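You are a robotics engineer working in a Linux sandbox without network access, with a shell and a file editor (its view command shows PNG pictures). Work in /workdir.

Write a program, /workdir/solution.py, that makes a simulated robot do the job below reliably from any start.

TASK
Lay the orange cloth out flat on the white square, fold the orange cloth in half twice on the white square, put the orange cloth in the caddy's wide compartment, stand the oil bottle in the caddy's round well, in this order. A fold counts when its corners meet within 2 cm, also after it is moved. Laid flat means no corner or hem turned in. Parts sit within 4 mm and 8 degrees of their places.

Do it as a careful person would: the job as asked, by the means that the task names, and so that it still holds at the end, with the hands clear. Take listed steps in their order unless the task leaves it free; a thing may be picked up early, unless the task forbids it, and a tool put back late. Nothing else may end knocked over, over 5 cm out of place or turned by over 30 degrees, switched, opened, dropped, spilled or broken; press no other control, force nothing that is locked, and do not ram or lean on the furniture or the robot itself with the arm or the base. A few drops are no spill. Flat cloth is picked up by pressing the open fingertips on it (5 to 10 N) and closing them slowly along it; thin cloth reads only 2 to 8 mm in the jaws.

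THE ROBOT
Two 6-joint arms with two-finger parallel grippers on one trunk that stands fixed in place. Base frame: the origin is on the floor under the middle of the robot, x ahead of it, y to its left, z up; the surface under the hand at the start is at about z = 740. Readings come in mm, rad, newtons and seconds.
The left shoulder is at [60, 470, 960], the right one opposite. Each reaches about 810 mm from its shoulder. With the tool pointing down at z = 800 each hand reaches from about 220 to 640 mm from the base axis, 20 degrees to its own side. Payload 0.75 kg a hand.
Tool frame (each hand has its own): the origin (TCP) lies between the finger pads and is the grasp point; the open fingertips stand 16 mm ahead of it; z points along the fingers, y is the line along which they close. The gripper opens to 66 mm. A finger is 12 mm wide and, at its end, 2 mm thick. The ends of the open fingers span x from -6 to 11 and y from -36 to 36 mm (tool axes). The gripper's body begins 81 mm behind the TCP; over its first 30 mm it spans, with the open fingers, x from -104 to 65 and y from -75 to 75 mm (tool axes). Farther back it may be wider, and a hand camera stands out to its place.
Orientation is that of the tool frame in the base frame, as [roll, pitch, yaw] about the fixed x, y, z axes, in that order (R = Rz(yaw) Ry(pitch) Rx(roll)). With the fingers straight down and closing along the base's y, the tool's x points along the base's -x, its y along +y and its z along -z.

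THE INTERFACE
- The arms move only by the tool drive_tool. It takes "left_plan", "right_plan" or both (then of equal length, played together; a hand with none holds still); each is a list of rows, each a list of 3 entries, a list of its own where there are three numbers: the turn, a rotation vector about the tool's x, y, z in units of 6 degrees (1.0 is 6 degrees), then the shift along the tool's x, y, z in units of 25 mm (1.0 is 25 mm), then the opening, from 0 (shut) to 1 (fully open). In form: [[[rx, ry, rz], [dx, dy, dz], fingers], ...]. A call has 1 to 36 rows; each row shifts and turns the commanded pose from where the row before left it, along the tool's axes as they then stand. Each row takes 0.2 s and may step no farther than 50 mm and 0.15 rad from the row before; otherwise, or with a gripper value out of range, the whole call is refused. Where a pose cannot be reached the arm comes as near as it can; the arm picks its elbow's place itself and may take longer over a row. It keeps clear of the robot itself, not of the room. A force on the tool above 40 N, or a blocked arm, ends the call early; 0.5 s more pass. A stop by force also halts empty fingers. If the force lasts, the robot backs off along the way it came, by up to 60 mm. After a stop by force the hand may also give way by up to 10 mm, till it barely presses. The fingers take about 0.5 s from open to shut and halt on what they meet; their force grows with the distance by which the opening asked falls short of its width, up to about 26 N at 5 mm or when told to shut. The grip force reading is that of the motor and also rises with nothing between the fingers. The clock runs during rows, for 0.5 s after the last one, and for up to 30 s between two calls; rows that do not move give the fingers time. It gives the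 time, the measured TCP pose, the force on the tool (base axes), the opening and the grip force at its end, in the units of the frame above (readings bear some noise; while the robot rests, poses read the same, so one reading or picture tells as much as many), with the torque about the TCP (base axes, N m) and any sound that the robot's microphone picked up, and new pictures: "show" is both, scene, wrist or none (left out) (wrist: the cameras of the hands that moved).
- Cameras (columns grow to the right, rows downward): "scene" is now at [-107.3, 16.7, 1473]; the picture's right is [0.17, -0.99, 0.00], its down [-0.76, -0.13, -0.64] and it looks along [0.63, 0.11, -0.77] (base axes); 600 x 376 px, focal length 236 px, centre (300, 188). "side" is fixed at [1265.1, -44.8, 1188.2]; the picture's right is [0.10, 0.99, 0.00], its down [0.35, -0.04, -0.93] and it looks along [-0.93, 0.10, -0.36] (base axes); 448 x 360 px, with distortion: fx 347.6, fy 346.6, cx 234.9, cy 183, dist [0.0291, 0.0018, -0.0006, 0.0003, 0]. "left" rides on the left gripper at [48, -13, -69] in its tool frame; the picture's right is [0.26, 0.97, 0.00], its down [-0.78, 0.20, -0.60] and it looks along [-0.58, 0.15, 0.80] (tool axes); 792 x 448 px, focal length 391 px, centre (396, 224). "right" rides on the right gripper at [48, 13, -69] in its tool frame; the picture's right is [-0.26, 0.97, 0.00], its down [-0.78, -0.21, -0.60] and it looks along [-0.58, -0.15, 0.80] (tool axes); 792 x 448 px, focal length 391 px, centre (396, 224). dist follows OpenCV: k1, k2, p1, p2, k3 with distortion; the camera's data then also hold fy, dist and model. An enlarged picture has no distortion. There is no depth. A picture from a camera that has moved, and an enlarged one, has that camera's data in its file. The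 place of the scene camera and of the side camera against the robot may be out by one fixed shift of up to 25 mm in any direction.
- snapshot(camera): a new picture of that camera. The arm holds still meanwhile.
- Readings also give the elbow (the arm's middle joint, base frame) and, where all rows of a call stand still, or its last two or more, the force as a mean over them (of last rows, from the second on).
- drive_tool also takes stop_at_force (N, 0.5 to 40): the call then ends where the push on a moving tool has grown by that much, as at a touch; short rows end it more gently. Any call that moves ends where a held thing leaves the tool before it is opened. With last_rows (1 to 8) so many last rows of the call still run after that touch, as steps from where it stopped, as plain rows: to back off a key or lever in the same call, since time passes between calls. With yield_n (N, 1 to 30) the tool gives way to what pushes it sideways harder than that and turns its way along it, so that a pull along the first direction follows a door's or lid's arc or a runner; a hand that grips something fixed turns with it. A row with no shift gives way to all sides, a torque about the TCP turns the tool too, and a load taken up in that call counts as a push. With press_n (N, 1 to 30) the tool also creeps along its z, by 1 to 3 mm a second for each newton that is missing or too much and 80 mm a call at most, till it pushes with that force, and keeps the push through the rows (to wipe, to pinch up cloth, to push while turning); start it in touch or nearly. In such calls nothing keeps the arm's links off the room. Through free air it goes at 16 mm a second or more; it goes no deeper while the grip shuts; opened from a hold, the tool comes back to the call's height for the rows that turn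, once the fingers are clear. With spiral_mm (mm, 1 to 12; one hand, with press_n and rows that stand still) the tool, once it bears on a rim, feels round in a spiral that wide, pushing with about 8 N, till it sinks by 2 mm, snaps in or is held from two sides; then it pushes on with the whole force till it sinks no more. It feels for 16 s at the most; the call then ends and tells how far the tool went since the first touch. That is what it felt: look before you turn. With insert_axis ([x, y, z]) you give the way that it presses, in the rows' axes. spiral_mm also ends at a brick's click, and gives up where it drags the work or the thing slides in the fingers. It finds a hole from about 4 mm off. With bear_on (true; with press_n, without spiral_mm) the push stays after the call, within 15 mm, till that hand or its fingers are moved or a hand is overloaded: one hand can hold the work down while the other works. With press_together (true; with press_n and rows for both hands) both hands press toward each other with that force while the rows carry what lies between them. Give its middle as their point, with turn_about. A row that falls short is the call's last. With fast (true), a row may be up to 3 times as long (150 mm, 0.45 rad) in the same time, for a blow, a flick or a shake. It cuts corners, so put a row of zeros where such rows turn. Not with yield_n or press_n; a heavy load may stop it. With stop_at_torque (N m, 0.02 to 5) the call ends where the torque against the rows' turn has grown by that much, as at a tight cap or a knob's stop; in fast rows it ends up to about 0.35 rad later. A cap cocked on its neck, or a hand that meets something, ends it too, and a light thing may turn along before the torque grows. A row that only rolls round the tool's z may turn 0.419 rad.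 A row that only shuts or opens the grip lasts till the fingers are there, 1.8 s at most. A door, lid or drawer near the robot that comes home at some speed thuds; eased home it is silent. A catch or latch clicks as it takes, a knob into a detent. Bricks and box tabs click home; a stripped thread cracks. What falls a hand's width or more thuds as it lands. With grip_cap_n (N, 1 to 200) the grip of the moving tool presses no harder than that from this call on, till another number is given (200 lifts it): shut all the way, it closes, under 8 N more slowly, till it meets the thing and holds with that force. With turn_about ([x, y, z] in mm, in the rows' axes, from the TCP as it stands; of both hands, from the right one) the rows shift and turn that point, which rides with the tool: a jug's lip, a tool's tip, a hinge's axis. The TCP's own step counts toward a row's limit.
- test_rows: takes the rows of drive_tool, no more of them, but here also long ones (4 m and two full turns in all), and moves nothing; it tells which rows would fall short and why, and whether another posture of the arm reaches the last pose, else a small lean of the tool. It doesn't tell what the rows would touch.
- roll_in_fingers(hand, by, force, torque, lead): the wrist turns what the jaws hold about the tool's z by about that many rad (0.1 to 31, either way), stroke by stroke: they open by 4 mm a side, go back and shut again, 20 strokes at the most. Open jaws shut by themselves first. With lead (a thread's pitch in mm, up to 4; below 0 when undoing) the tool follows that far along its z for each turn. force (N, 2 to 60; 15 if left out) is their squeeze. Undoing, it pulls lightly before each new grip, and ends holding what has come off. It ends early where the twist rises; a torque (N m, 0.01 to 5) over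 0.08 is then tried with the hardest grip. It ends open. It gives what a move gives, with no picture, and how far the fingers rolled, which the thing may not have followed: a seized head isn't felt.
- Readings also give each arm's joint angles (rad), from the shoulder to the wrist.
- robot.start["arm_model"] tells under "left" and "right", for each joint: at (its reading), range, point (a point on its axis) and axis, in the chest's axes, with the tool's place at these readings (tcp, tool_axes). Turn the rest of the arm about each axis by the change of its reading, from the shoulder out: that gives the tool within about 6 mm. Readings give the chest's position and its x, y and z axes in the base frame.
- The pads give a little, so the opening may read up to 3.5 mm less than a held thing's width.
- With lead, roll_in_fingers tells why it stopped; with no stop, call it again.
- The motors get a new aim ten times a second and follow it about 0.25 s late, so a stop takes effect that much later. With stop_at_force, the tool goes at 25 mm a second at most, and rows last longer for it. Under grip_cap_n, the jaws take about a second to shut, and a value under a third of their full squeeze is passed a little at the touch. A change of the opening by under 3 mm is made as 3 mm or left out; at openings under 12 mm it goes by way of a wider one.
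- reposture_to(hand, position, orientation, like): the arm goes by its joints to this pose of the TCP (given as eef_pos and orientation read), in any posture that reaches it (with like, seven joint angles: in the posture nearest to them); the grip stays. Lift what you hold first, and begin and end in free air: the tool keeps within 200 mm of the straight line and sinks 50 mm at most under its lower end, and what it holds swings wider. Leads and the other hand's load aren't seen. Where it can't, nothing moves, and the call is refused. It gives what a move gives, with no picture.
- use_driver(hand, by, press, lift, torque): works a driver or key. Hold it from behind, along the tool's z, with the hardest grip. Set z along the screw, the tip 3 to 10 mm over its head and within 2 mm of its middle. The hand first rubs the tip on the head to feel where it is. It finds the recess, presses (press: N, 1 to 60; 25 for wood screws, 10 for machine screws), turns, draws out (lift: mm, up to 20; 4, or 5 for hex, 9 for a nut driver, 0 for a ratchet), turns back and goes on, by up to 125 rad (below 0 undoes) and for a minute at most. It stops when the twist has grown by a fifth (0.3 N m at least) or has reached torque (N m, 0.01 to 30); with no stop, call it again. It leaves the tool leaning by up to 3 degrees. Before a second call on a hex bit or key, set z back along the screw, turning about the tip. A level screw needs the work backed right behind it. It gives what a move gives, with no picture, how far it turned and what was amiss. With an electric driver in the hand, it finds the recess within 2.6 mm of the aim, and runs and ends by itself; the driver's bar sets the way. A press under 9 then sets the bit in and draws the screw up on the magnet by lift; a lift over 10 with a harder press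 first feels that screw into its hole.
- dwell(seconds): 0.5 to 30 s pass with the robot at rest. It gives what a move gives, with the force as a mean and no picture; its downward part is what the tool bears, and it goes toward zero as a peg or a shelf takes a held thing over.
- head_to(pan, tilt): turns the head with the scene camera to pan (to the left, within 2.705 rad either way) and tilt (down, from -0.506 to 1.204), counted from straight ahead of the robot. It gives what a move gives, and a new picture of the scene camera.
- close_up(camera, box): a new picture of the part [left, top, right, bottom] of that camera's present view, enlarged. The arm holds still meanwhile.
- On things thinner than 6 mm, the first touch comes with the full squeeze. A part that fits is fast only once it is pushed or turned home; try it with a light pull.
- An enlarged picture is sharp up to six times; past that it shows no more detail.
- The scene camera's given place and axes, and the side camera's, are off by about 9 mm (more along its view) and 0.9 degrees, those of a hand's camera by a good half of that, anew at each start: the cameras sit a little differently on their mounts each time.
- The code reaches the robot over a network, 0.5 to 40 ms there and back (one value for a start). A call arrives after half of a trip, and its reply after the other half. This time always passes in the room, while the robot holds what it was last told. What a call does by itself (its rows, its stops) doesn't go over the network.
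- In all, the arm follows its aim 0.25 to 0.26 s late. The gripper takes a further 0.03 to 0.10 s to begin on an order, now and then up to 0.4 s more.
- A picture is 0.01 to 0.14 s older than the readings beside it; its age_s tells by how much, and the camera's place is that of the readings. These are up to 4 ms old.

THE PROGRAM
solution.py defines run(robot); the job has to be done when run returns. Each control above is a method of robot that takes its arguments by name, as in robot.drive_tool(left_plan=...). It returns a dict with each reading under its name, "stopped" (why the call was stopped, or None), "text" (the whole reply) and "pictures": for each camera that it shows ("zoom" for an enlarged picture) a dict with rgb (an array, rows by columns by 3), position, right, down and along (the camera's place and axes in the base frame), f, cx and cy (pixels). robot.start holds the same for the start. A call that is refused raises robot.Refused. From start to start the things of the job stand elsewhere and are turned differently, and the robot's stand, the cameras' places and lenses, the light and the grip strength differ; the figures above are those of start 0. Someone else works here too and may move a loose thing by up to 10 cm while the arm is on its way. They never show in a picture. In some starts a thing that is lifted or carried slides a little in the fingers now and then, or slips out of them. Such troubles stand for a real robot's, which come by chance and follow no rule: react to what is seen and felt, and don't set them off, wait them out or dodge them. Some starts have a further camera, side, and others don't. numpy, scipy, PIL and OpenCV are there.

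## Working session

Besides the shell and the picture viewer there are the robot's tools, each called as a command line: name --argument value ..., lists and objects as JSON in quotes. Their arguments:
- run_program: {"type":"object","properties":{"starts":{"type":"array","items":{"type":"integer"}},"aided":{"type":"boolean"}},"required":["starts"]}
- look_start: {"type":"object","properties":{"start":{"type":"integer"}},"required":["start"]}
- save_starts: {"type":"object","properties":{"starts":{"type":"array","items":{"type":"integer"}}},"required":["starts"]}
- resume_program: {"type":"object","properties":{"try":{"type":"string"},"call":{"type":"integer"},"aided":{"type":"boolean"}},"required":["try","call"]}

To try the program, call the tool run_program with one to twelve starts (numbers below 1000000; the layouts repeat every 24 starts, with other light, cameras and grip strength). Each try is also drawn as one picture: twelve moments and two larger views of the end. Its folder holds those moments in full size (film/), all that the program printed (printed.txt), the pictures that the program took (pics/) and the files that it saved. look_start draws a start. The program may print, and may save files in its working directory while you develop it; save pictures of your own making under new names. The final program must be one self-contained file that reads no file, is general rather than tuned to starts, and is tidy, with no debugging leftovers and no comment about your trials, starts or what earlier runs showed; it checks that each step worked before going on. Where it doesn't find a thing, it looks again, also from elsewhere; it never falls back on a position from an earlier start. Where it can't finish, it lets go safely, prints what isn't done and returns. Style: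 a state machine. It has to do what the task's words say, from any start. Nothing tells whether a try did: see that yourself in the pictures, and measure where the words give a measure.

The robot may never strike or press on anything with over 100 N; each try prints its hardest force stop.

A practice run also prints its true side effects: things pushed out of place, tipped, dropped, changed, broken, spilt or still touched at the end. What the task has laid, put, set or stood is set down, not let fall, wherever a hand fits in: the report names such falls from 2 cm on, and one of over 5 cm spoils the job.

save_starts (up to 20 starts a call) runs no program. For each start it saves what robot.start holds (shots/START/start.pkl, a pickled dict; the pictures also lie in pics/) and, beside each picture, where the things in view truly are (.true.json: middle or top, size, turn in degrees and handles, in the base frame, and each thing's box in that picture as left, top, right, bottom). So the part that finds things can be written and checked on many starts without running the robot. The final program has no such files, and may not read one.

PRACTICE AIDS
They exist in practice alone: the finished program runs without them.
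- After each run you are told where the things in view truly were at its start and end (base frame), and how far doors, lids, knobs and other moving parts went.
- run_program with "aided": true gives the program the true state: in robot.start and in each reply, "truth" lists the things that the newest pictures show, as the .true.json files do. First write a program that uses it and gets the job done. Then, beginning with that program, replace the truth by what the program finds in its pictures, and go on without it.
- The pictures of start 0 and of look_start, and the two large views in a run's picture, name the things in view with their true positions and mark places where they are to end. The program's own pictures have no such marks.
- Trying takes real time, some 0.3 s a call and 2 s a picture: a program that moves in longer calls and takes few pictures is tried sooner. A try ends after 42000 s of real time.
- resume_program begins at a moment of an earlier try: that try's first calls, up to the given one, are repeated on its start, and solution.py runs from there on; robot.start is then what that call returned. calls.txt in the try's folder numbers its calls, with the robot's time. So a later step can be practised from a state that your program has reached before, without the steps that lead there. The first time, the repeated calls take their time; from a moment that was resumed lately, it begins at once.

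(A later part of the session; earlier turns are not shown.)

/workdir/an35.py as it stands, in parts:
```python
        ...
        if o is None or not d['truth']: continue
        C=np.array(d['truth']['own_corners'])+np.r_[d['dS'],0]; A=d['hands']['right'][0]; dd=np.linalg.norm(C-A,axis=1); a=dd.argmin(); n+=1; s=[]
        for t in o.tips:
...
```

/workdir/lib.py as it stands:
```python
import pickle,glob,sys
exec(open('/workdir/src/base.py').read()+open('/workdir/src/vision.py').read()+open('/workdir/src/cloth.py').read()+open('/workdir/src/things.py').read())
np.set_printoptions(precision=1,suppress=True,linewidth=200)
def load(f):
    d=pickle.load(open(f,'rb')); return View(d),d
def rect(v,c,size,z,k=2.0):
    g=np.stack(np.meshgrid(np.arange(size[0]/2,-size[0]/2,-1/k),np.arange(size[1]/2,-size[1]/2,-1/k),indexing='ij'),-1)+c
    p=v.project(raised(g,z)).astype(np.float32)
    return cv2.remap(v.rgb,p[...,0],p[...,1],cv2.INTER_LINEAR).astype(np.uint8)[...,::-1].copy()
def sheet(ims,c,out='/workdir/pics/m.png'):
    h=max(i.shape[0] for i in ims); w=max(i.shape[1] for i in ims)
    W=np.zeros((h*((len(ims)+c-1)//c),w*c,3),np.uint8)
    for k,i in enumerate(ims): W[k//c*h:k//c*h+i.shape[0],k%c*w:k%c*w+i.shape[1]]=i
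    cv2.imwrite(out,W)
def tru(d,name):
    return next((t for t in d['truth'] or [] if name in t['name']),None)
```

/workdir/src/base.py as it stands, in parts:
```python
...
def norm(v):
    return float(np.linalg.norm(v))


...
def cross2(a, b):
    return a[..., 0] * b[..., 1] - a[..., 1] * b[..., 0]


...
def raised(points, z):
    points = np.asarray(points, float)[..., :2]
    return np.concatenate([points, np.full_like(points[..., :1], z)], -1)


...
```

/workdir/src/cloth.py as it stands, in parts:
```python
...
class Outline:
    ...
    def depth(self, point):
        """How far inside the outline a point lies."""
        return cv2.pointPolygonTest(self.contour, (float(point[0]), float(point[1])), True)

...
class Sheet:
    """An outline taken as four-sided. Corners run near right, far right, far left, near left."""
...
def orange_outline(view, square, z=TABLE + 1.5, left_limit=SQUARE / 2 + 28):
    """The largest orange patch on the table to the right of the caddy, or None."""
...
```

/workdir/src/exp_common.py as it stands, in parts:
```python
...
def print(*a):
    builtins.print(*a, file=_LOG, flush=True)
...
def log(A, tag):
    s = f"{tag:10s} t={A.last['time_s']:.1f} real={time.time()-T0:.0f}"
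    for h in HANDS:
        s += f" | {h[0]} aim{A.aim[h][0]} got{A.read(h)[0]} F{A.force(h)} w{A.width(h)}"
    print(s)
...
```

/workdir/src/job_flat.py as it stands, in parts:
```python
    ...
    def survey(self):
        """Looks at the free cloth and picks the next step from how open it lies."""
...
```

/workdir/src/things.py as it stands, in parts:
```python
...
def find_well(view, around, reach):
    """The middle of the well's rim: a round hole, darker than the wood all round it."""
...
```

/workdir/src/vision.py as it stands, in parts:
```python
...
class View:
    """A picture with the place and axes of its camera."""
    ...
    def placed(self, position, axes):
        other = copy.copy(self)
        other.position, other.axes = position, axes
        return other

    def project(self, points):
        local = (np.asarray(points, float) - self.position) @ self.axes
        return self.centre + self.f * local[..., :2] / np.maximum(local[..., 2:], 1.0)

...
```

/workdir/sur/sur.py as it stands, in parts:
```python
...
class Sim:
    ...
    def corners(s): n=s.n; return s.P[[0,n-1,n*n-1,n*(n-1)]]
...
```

View /workdir/pics/m.png

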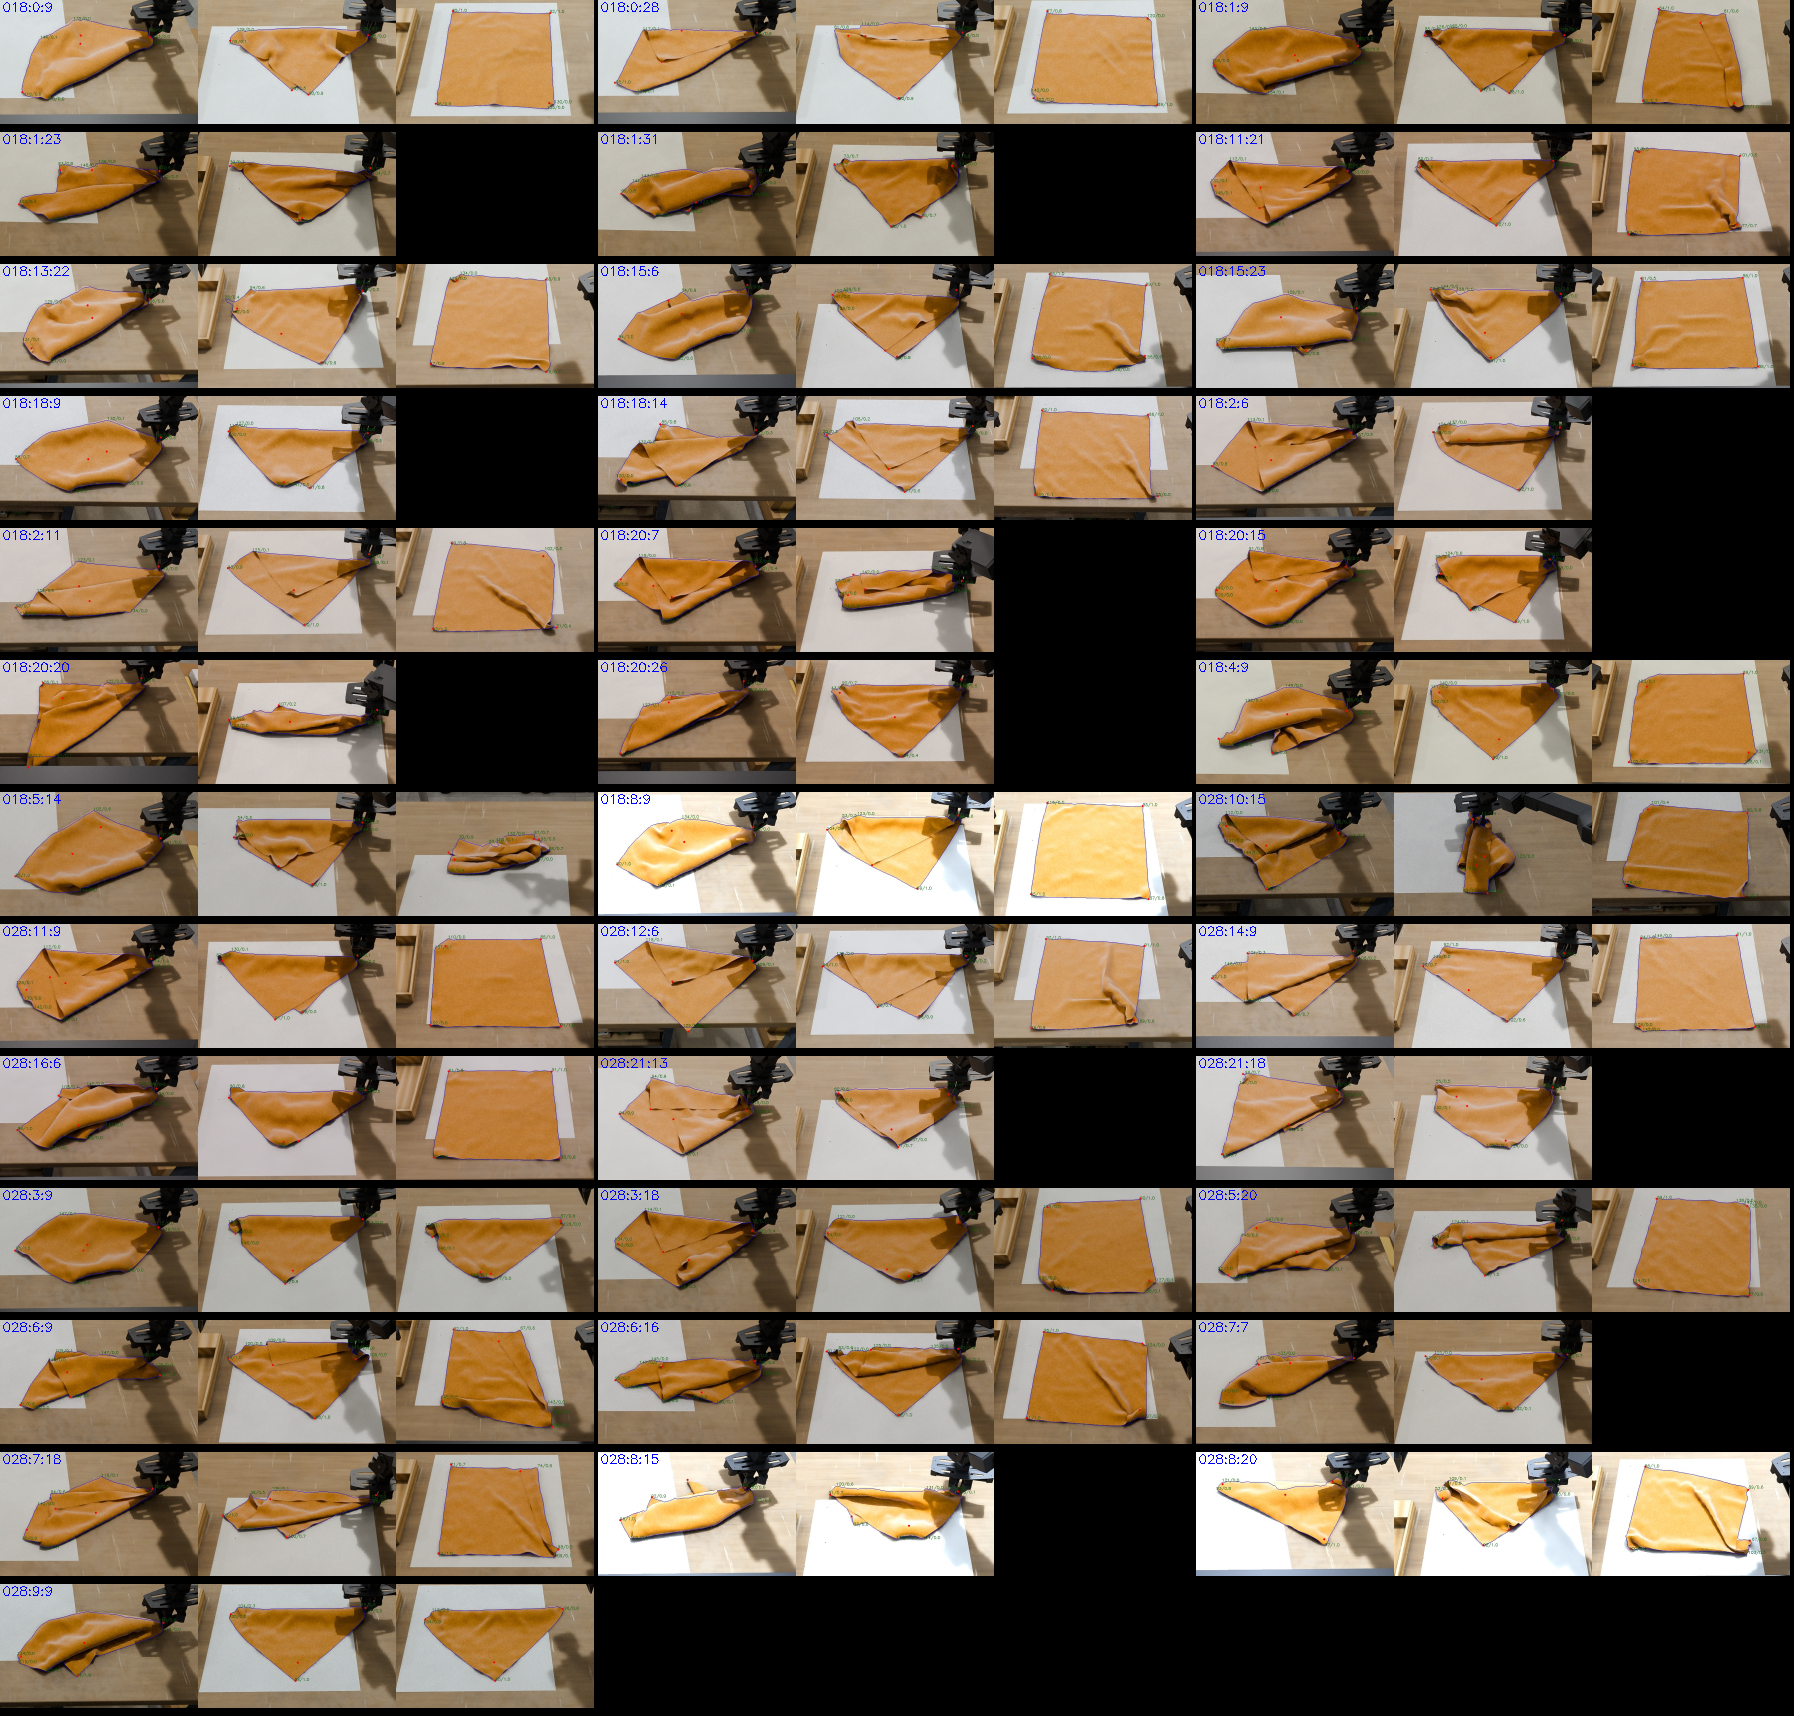

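```bash
cd /workdir; grep -n 'STOP\|SOUND' runs/028_start*/log.txt | cut -c9-190; echo; sed -n '/## take_hem 207/,/## take_tip 24/p' runs/028_start5/log.txt | cut -c1-210 | head -30; echo; grep -h 'STOP\|SOUND' runs/018_start*/log.txt | cut -c1-110 | sed 's/row [0-9]* of [0-9]*//; s/row [0-9]*//' | sort | uniq -c | sort -rn | head
```

```text
_start10/log.txt:62:  STOP drive_tool stopped in row 2 (left hand): the held thing left the tool; the commanded pose is now the measured one []
_start10/log.txt:112:  STOP drive_tool stopped in row 2 (right hand): the held thing left the tool; the commanded pose is now the measured one []
_start11/log.txt:156:  STOP drive_tool stopped in row 2 (left hand): the held thing left the tool; the commanded pose is now the measured one []
_start21/log.txt:148:  STOP drive_tool stopped in row 2 (left hand): the held thing left the tool; the commanded pose is now the measured one []
_start5/log.txt:141:  STOP drive_tool None ['right hand out of reach, approached as far as the arm can: row 7 (row 7: joint 2 at its end (1 is at the shoulder); short by 18.0 mm and 
_start5/log.txt:145:  STOP drive_tool None ['right hand out of reach, approached as far as the arm can: row 1 (row 1: joint 2 at its end (1 is at the shoulder); short by 26.0 mm and 
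_start5/log.txt:147:  STOP drive_tool None ['right hand out of reach, approached as far as the arm can: row 1 (row 1: joint 2 at its end (1 is at the shoulder); short by 26.0 mm and 
_start5/log.txt:149:  STOP drive_tool None ['right hand out of reach, approached as far as the arm can: row 1 (row 1: joint 2 at its end (1 is at the shoulder); short by 28.0 mm and 
_start5/log.txt:152:  STOP drive_tool None ['right hand out of reach, approached as far as the arm can: row 1 (row 1: joint 2 at its end (1 is at the shoulder); short by 29.0 mm and 
_start5/log.txt:156:  STOP drive_tool None ['right hand out of reach, approached as far as the arm can: row 1 (row 1: joint 2 at its end (1 is at the shoulder); short by 29.0 mm and 
_start5/log.txt:160:  STOP drive_tool None ['right hand out of reach, approached as far as the arm can: row 1 (row 1: joint 2 at its end (1 is at the shoulder); short by 22.0 mm and 
_start5/log.txt:162:  STOP drive_tool None ['right hand out of reach, approached as far as the arm can: row 1 (row 1: joint 2 at its end (1 is at the shoulder); short by 30.0 mm and 
_start5/log.txt:165:  STOP drive_tool None ['right hand out of reach, approached as far as the arm can: row 1 (row 1: joint 2 at its end (1 is at the shoulder); short by 29.0 mm and 
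_start9/log.txt:51:  STOP drive_tool stopped in row 2 (left hand): the held thing left the tool; the commanded pose is now the measured one []

## take_hem 207.9 call 139
  PINCH [('l', [602.0, 205.0], 'yaw -0.95 tilt 0.20 askew 0.00 op 30', 1), ('r', [571.0, -46.0], 'yaw 1.03 tilt 0.46 askew 0.00 op 30', 11)]
  pinch<logged_pinch       t=210.5 | l [604.7 199.  754.4] lag[-1.2 -0.9  0.1] F[ 3 -1  3] w29.8 | r [571.3 -38.6 753.8] lag[-3.9  0.5 -2.7] F[-15 -11   3] w29.8
  press_on<shut_on         t=211.6 | l [603.8 199.1 741.9] lag[-2.1 -0.8 -0.4] F[ 2 -2 10] w29.5 | r [572.5 -37.9 743.3] lag[-2.8  1.2 -1.2] F[-5 -4 10] w29.8
  shut_on<pinch            t=213.5 | l [597.1 194.8 741.9] lag[3.4 3.7 1.1] F[16 -6 11] w0.0 | r [571.  -39.3 743.5] lag[ 8.6 -8.   1.3] F[14 10 10] w3.0
  pinch<logged_pinch       t=214.8 | l [595.8 195.5 755.8] lag[-3.6  0.2 -2.5] F[-14   6   1] w40.2
  press_on<shut_on         t=216.0 | l [597.1 195.7 741.5] lag[-2.3  0.5 -0.7] F[ 3 -2 10] w40.2
  shut_on<pinch            t=217.9 | l [588.5 189.2 742.1] lag[5.3 5.6 1.7] F[14 -5 10] w2.2
## lay_open 217.9 call 145
  lay<lay_open             t=218.9 | l [586.3 181.6 783.2] lag[-1.5  0.3 -1.8] F[ 0 -1 -5] w2.2 | r [568.2 -30.9 781.4] lag[-2.8  0.5 -3.6] F[ 2  2 -7] w2.8
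  STOP drive_tool None ['right hand out of reach, approached as far as the arm can: row 7 (row 7: joint 2 at its end (1 is at the shoulder); short by 18.0 mm and 0.105 rad)']
  lay<lay_open             CUT t=230.4 | l [ 684.4  197.7 1054.3] lag[ 0.4  0.3 -8.3] F[-8  2  0] w2.2 | r [ 683.5   12.7 1079.5] lag[ 0.   0.2 -1.1] F[-6 -3  9] w2.5
LOOK 25 hang None [[691, -9, 845], [678, 145, 780], [703, 201, 1054], [679, 7, 1094]] (0.15, 1104.0) real 1764
   hand->corners {'left': [293, 279, 14, 194], 'right': [235, 328, 192, 18]}
  STOP drive_tool None ['right hand out of reach, approached as far as the arm can: row 1 (row 1: joint 2 at its end (1 is at the shoulder); short by 26.0 mm and 0.14 rad)']
  put_down<lay             CUT t=232.9 | l [ 686.5  198.9 1047.3] lag[ 0.3  0.4 -7.3] F[1 1 4] w2.2 | r [ 682.7   12.6 1086.2] lag[ 0.1  0.5 -1.1] F[-2 -2  6] w2.5
  STOP drive_tool None ['right hand out of reach, approached as far as the arm can: row 1 (row 1: joint 2 at its end (1 is at the shoulder); short by 26.0 mm and 0.14 rad)']
  let_go<lay_open          CUT t=235.5 | l [ 686.8  199.3 1011.3] lag[-0.4  1.  -8.8] F[-5  1  0] w2.2 | r [ 683.2   12.2 1084.8] lag[ 0.1  0.2 -0.3] F[-5 -4  8] w2.5
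  STOP drive_tool None ['right hand out of reach, approached as far as the arm can: row 1 (row 1: joint 2 at its end (1 is at the shoulder); short by 28.0 mm and 0.14 rad)']
  let_go<lay_open          CUT t=238.6 | l [ 686.7  198.7 1004.9] lag[-0.3 -0.  -6.9] F[ 1 -1  3] w12.2 | r [ 682.9   12.4 1084.8] lag[-0.4  0.5 -1.4] F[-6 -5 11] w11.5
## survey 238.6 call 160
  STOP drive_tool None ['right hand out of reach, approached as far as the arm can: row 1 (row 1: joint 2 at its end (1 is at the shoulder); short by 29.0 mm and 0.14 rad)']
  park<survey              CUT t=241.5 | l [ 687.7  198.3 1003.6] lag[-0.1  0.3 -7.6] F[-5  1  2] w36.2 | r [ 683.3   12.6 1085.2] lag[ 0.   0.7 -1.1] F[-4 -2 10] w35.5
LOOK 26 survey area 0.33 [[689, -42, 741], [676, 88, 741], [699, 256, 747], [678, 98, 775]] (0.32, 784.0) real 1838
## take_tip 241.5 call 165

      5   STOP drive_tool None ['right hand out of reach, approached as far as the arm can:  (row 1: joint 2 at i
      1   STOP drive_tool stopped in  (left hand): the held thing left the tool; the commanded pose is now the m
      1   STOP drive_tool None ['right hand out of reach, approached as far as the arm can:  (row 20: joint 2 at
```

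```bash
cd /workdir
cat > an37.py <<'P'
from lib import *
import os
items=[]; Q=100
def blunt(o,corner,inw):
    P=o.points[np.linalg.norm(o.points-corner,axis=1)<60]
    if len(P)<3: return 30.
    a=(P-corner)@inw; b=cross2(inw,P-corner); s=a<a.min()+7
    return (np.ptp(b[s])+2-14)/2
for r in sys.argv[1:]:
  for f in sorted(glob.glob(f'runs/{r}_start*/v*survey.pkl')):
    v,d=load(f); o=orange_outline(v,d['square'])
    if o is None or o.area<.93*9e4 or not d['truth']: continue
    sh=Sheet(o); C=np.array(d['truth']['own_corners'])+np.r_[d['dS'],0]
    for j in range(4):
        g=-o.depth(sh.corners[j]); bl=blunt(o,sh.corners[j],sh.inward[j]); q=np.argmin(np.linalg.norm(C[:,:2]-sh.corners[j],axis=1)); T=C[q]
        if 3.5<g<15:
            c=sh.corners[j]+16*sh.inward[j]; i=rect(v,c,(64,64),742,Q/64)[:Q,:Q]
            cv2.circle(i,(int(Q/2-(T[1]-c[1])*Q/64),int(Q/2-(T[0]-c[0])*Q/64)),2,(0,0,255),-1)
            cv2.putText(i,'g%d b%.0f z%d'%(g,bl,T[2]-741),(2,Q-4) if j in (1,2) else (2,12),0,.38,(160,0,0),1); items.append((j in (0,3),bl,i))
items.sort(key=lambda t:t[:2]); print(len(items)); sheet([t[2] for t in items],18)
P
python3 an37.py 018 028
```

```text
128
```

View /workdir/pics/m.png

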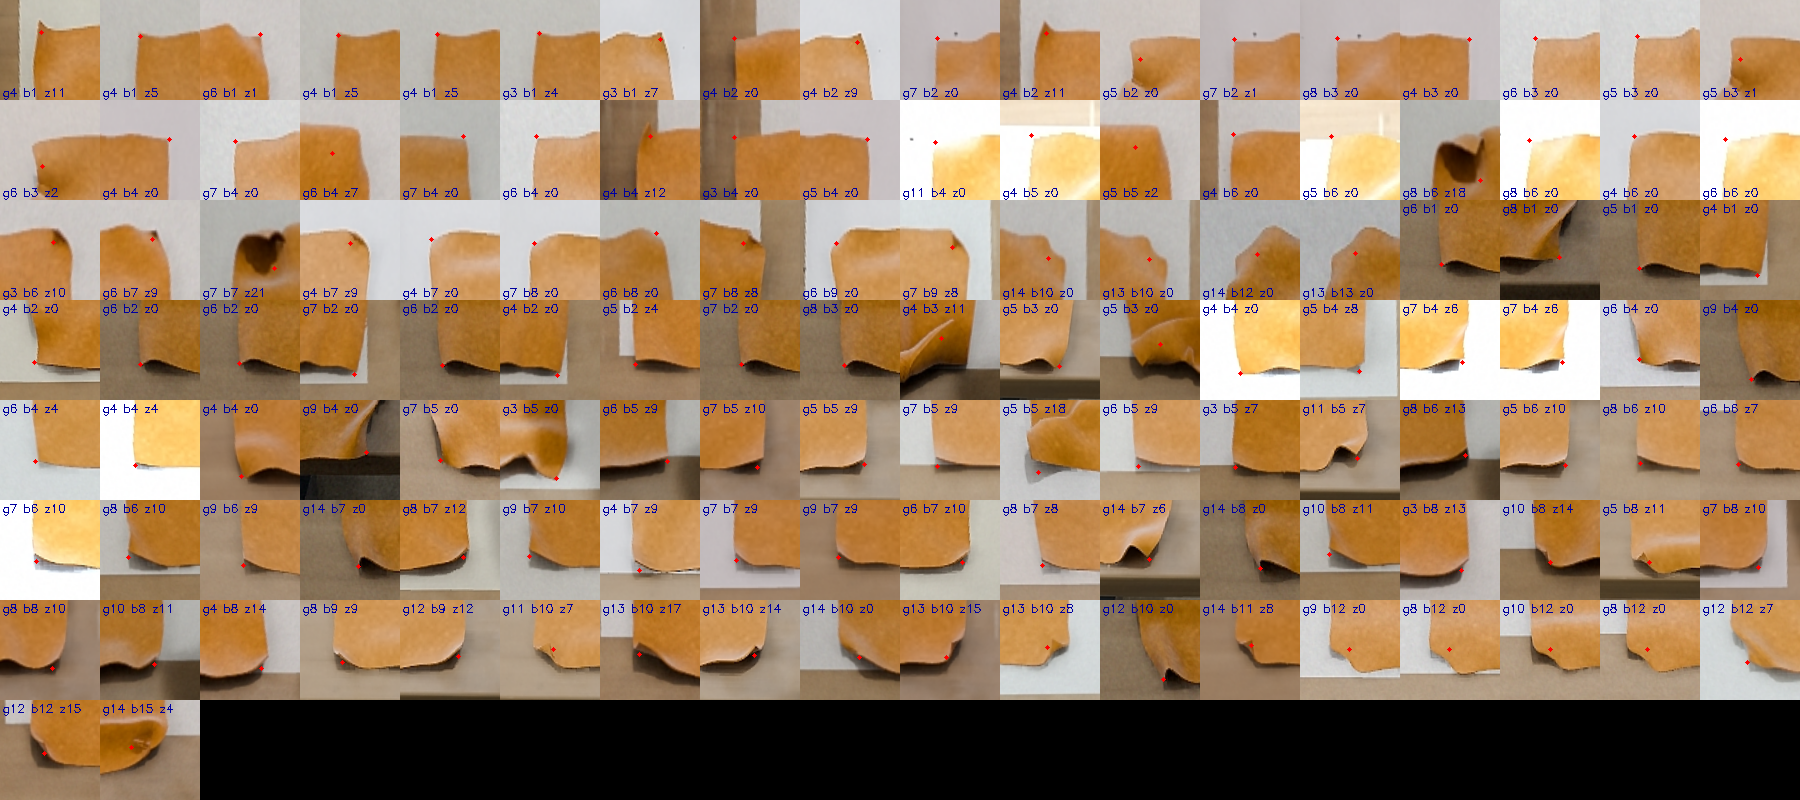

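```bash
cd /workdir; mkdir -p old/v5; cp src/*.py old/v5/; ls runs/028_start6/pics | tail -22 | tr '\n' ' '; cat runs/028_start6/pics/$(ls runs/028_start6/pics | grep zoom.json | tail -1) | head -c 600; echo; grep -n 'close_up' runs/028_start6/calls.txt | tail -9 | cut -c1-150; grep '^## \(take_spine\|stow\|check_st\|take_bot\|carry\|insert\)' runs/028_start6/log.txt; ls runs/028_start6 | grep -v '^[av][0-9]'
```

```text
190_zoom.json 190_zoom.png 191_zoom.json 191_zoom.png 192_zoom.json 192_zoom.png 197_zoom.json 197_zoom.png 198_zoom.json 198_zoom.png 203_zoom.json 203_zoom.png 204_zoom.json 204_zoom.png 206_left.json 206_left.png 208_left.json 208_left.png 211_zoom.json 211_zoom.png 221_zoom.json 221_zoom.png {"position": [-103.8, 0.2, 1475.6], "right": [0.0016, -1.0, 0.0], "down": [-0.7506, -0.0012, -0.6608], "along": [0.6608, 0.001, -0.7506], "f": 1593.9, "cx": 855.6, "cy": 315.8, "age_s": 0.045}
159:159 252.8 s close_up
160:160 252.9 s close_up
161:161 252.9 s close_up
166:166 260.9 s close_up
167:167 260.9 s close_up
171:171 269.5 s close_up
172:172 269.5 s close_up
179:179 281.2 s close_up
188:188 296.8 s close_up
## take_spine 252.8 call 160
## stow_cloth 260.0 call 164
## check_stowed 267.2 call 169
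## take_bottle 269.5 call 171
## carry_bottle 278.6 call 177
## insert_bottle 285.6 call 180
calls.txt
film
film.png
log.txt
pics
printed.txt
solution.py
```

```bash
cd /workdir; cat > an38.py <<'P'
from lib import *
import json,re,os
from PIL import Image
def views(D):
    st=eval(re.search(r'STATE (.*)',open(D+'/log.txt').read()).group(1))
    for f in sorted(glob.glob(D+'/pics/*_zoom.json')):
        j=json.load(open(f)); j['rgb']=np.array(Image.open(f[:-4]+'png').convert('RGB')); yield View(j).placed(np.array(st['pos']),np.array(st['axes'])),np.array(st['square']),f
if __name__=='__main__':
  ims=[]
  for k in (6,7,8,12,14,16):
    V=list(views(f'runs/028_start{k}'))
    for v,S,f in V[-6:]:
        i=v.rgb.astype(np.uint8)[...,::-1].copy(); w=find_well(v,S+[100,330],140)
        if w is not None: cv2.circle(i,tuple(v.project(raised(w,780)).astype(int)),12,(0,0,255),2)
        q=min(298/i.shape[1],210/i.shape[0]); ims.append(cv2.resize(i,None,fx=q,fy=q,interpolation=cv2.INTER_AREA))
  sheet(ims,6)
P
python3 an38.py
```

```text
(no output)
```

View /workdir/pics/m.png

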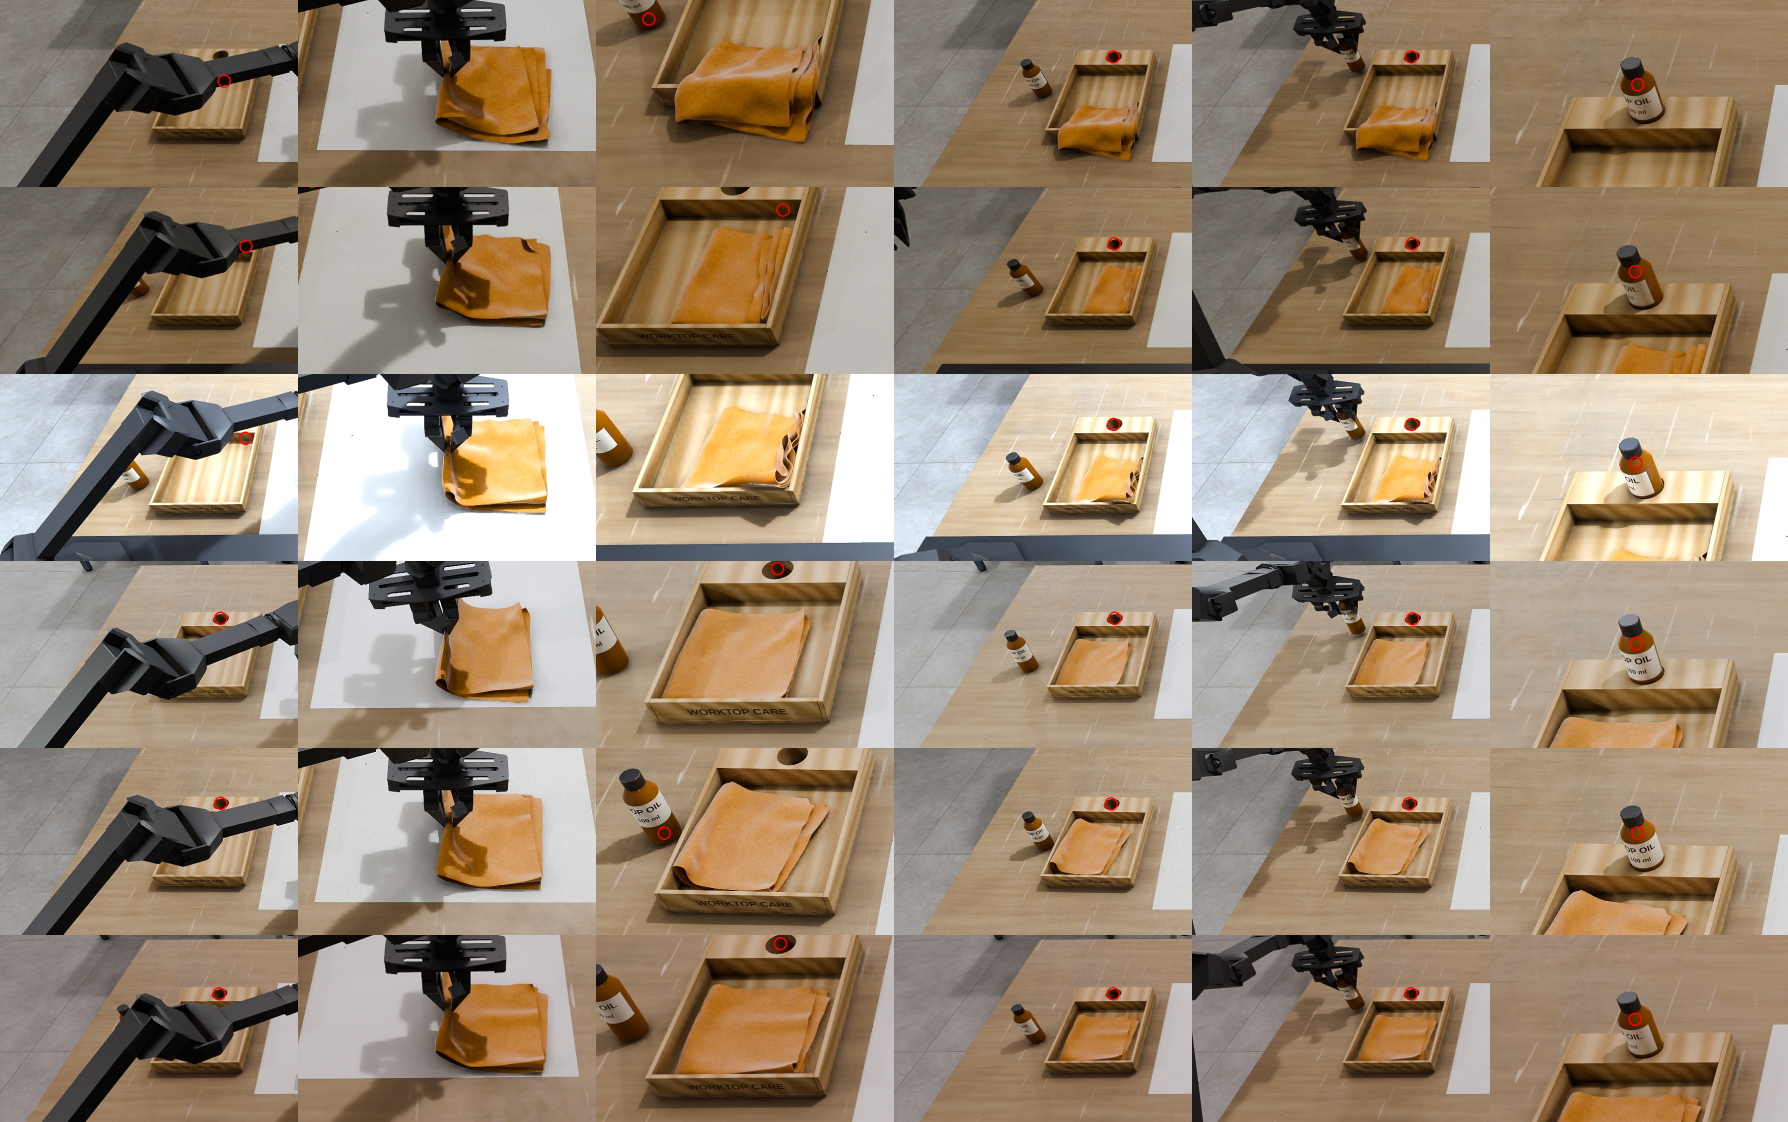

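```bash
cd /workdir; for r in 015 018 028; do for d in runs/${r}_start*/; do python3 - $d <<'P'
import sys,re,numpy as np
L=open(sys.argv[1]+'log.txt').read().split('\n')
looks=[(l.split()[2],np.array(eval(re.search(r'\[\[.*\]\]',l).group(0)))) for l in L if l.startswith('LOOK') and '[[' in l]
for (a,p),(b,q) in list(zip(looks,looks[1:]))[:3]:
    if a in('take_tip','survey') and b=='take_tip' and np.abs(q-p).max()>3: print(sys.argv[1][5:],a,b,(q-p)[:,:2].tolist())
P
done; done; python3 - <<'P'
import glob,pickle,numpy as np,re
for D in sorted(glob.glob('/workdir/runs/028_start*/'))+sorted(glob.glob('/workdir/runs/018_start*/')):
    W=[]
    for f in glob.glob(D+'v*stowed.pkl')+glob.glob(D+'v*quarter_z.pkl'):
        pass
P
grep -il 'moved' runs/0*/printed.txt | head; cat runs/028_start8/printed.txt | tail -5 | cut -c1-400
```

```text
018_start5/ take_tip take_tip [[3, -29], [5, -25], [11, -47], [-2, -10]]
018_start5/ take_tip take_tip [[-14, 6], [6, 7], [-36, 12], [-6, -3]]
028_start21/ take_tip take_tip [[5, -19], [27, -16], [22, -25], [1, 1]]
028_start5/ take_tip take_tip [[3, -22], [4, -13], [13, -36], [0, -5]]
028_start7/ take_tip take_tip [[2, -23], [27, -14], [38, 57], [1, -1]]
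```

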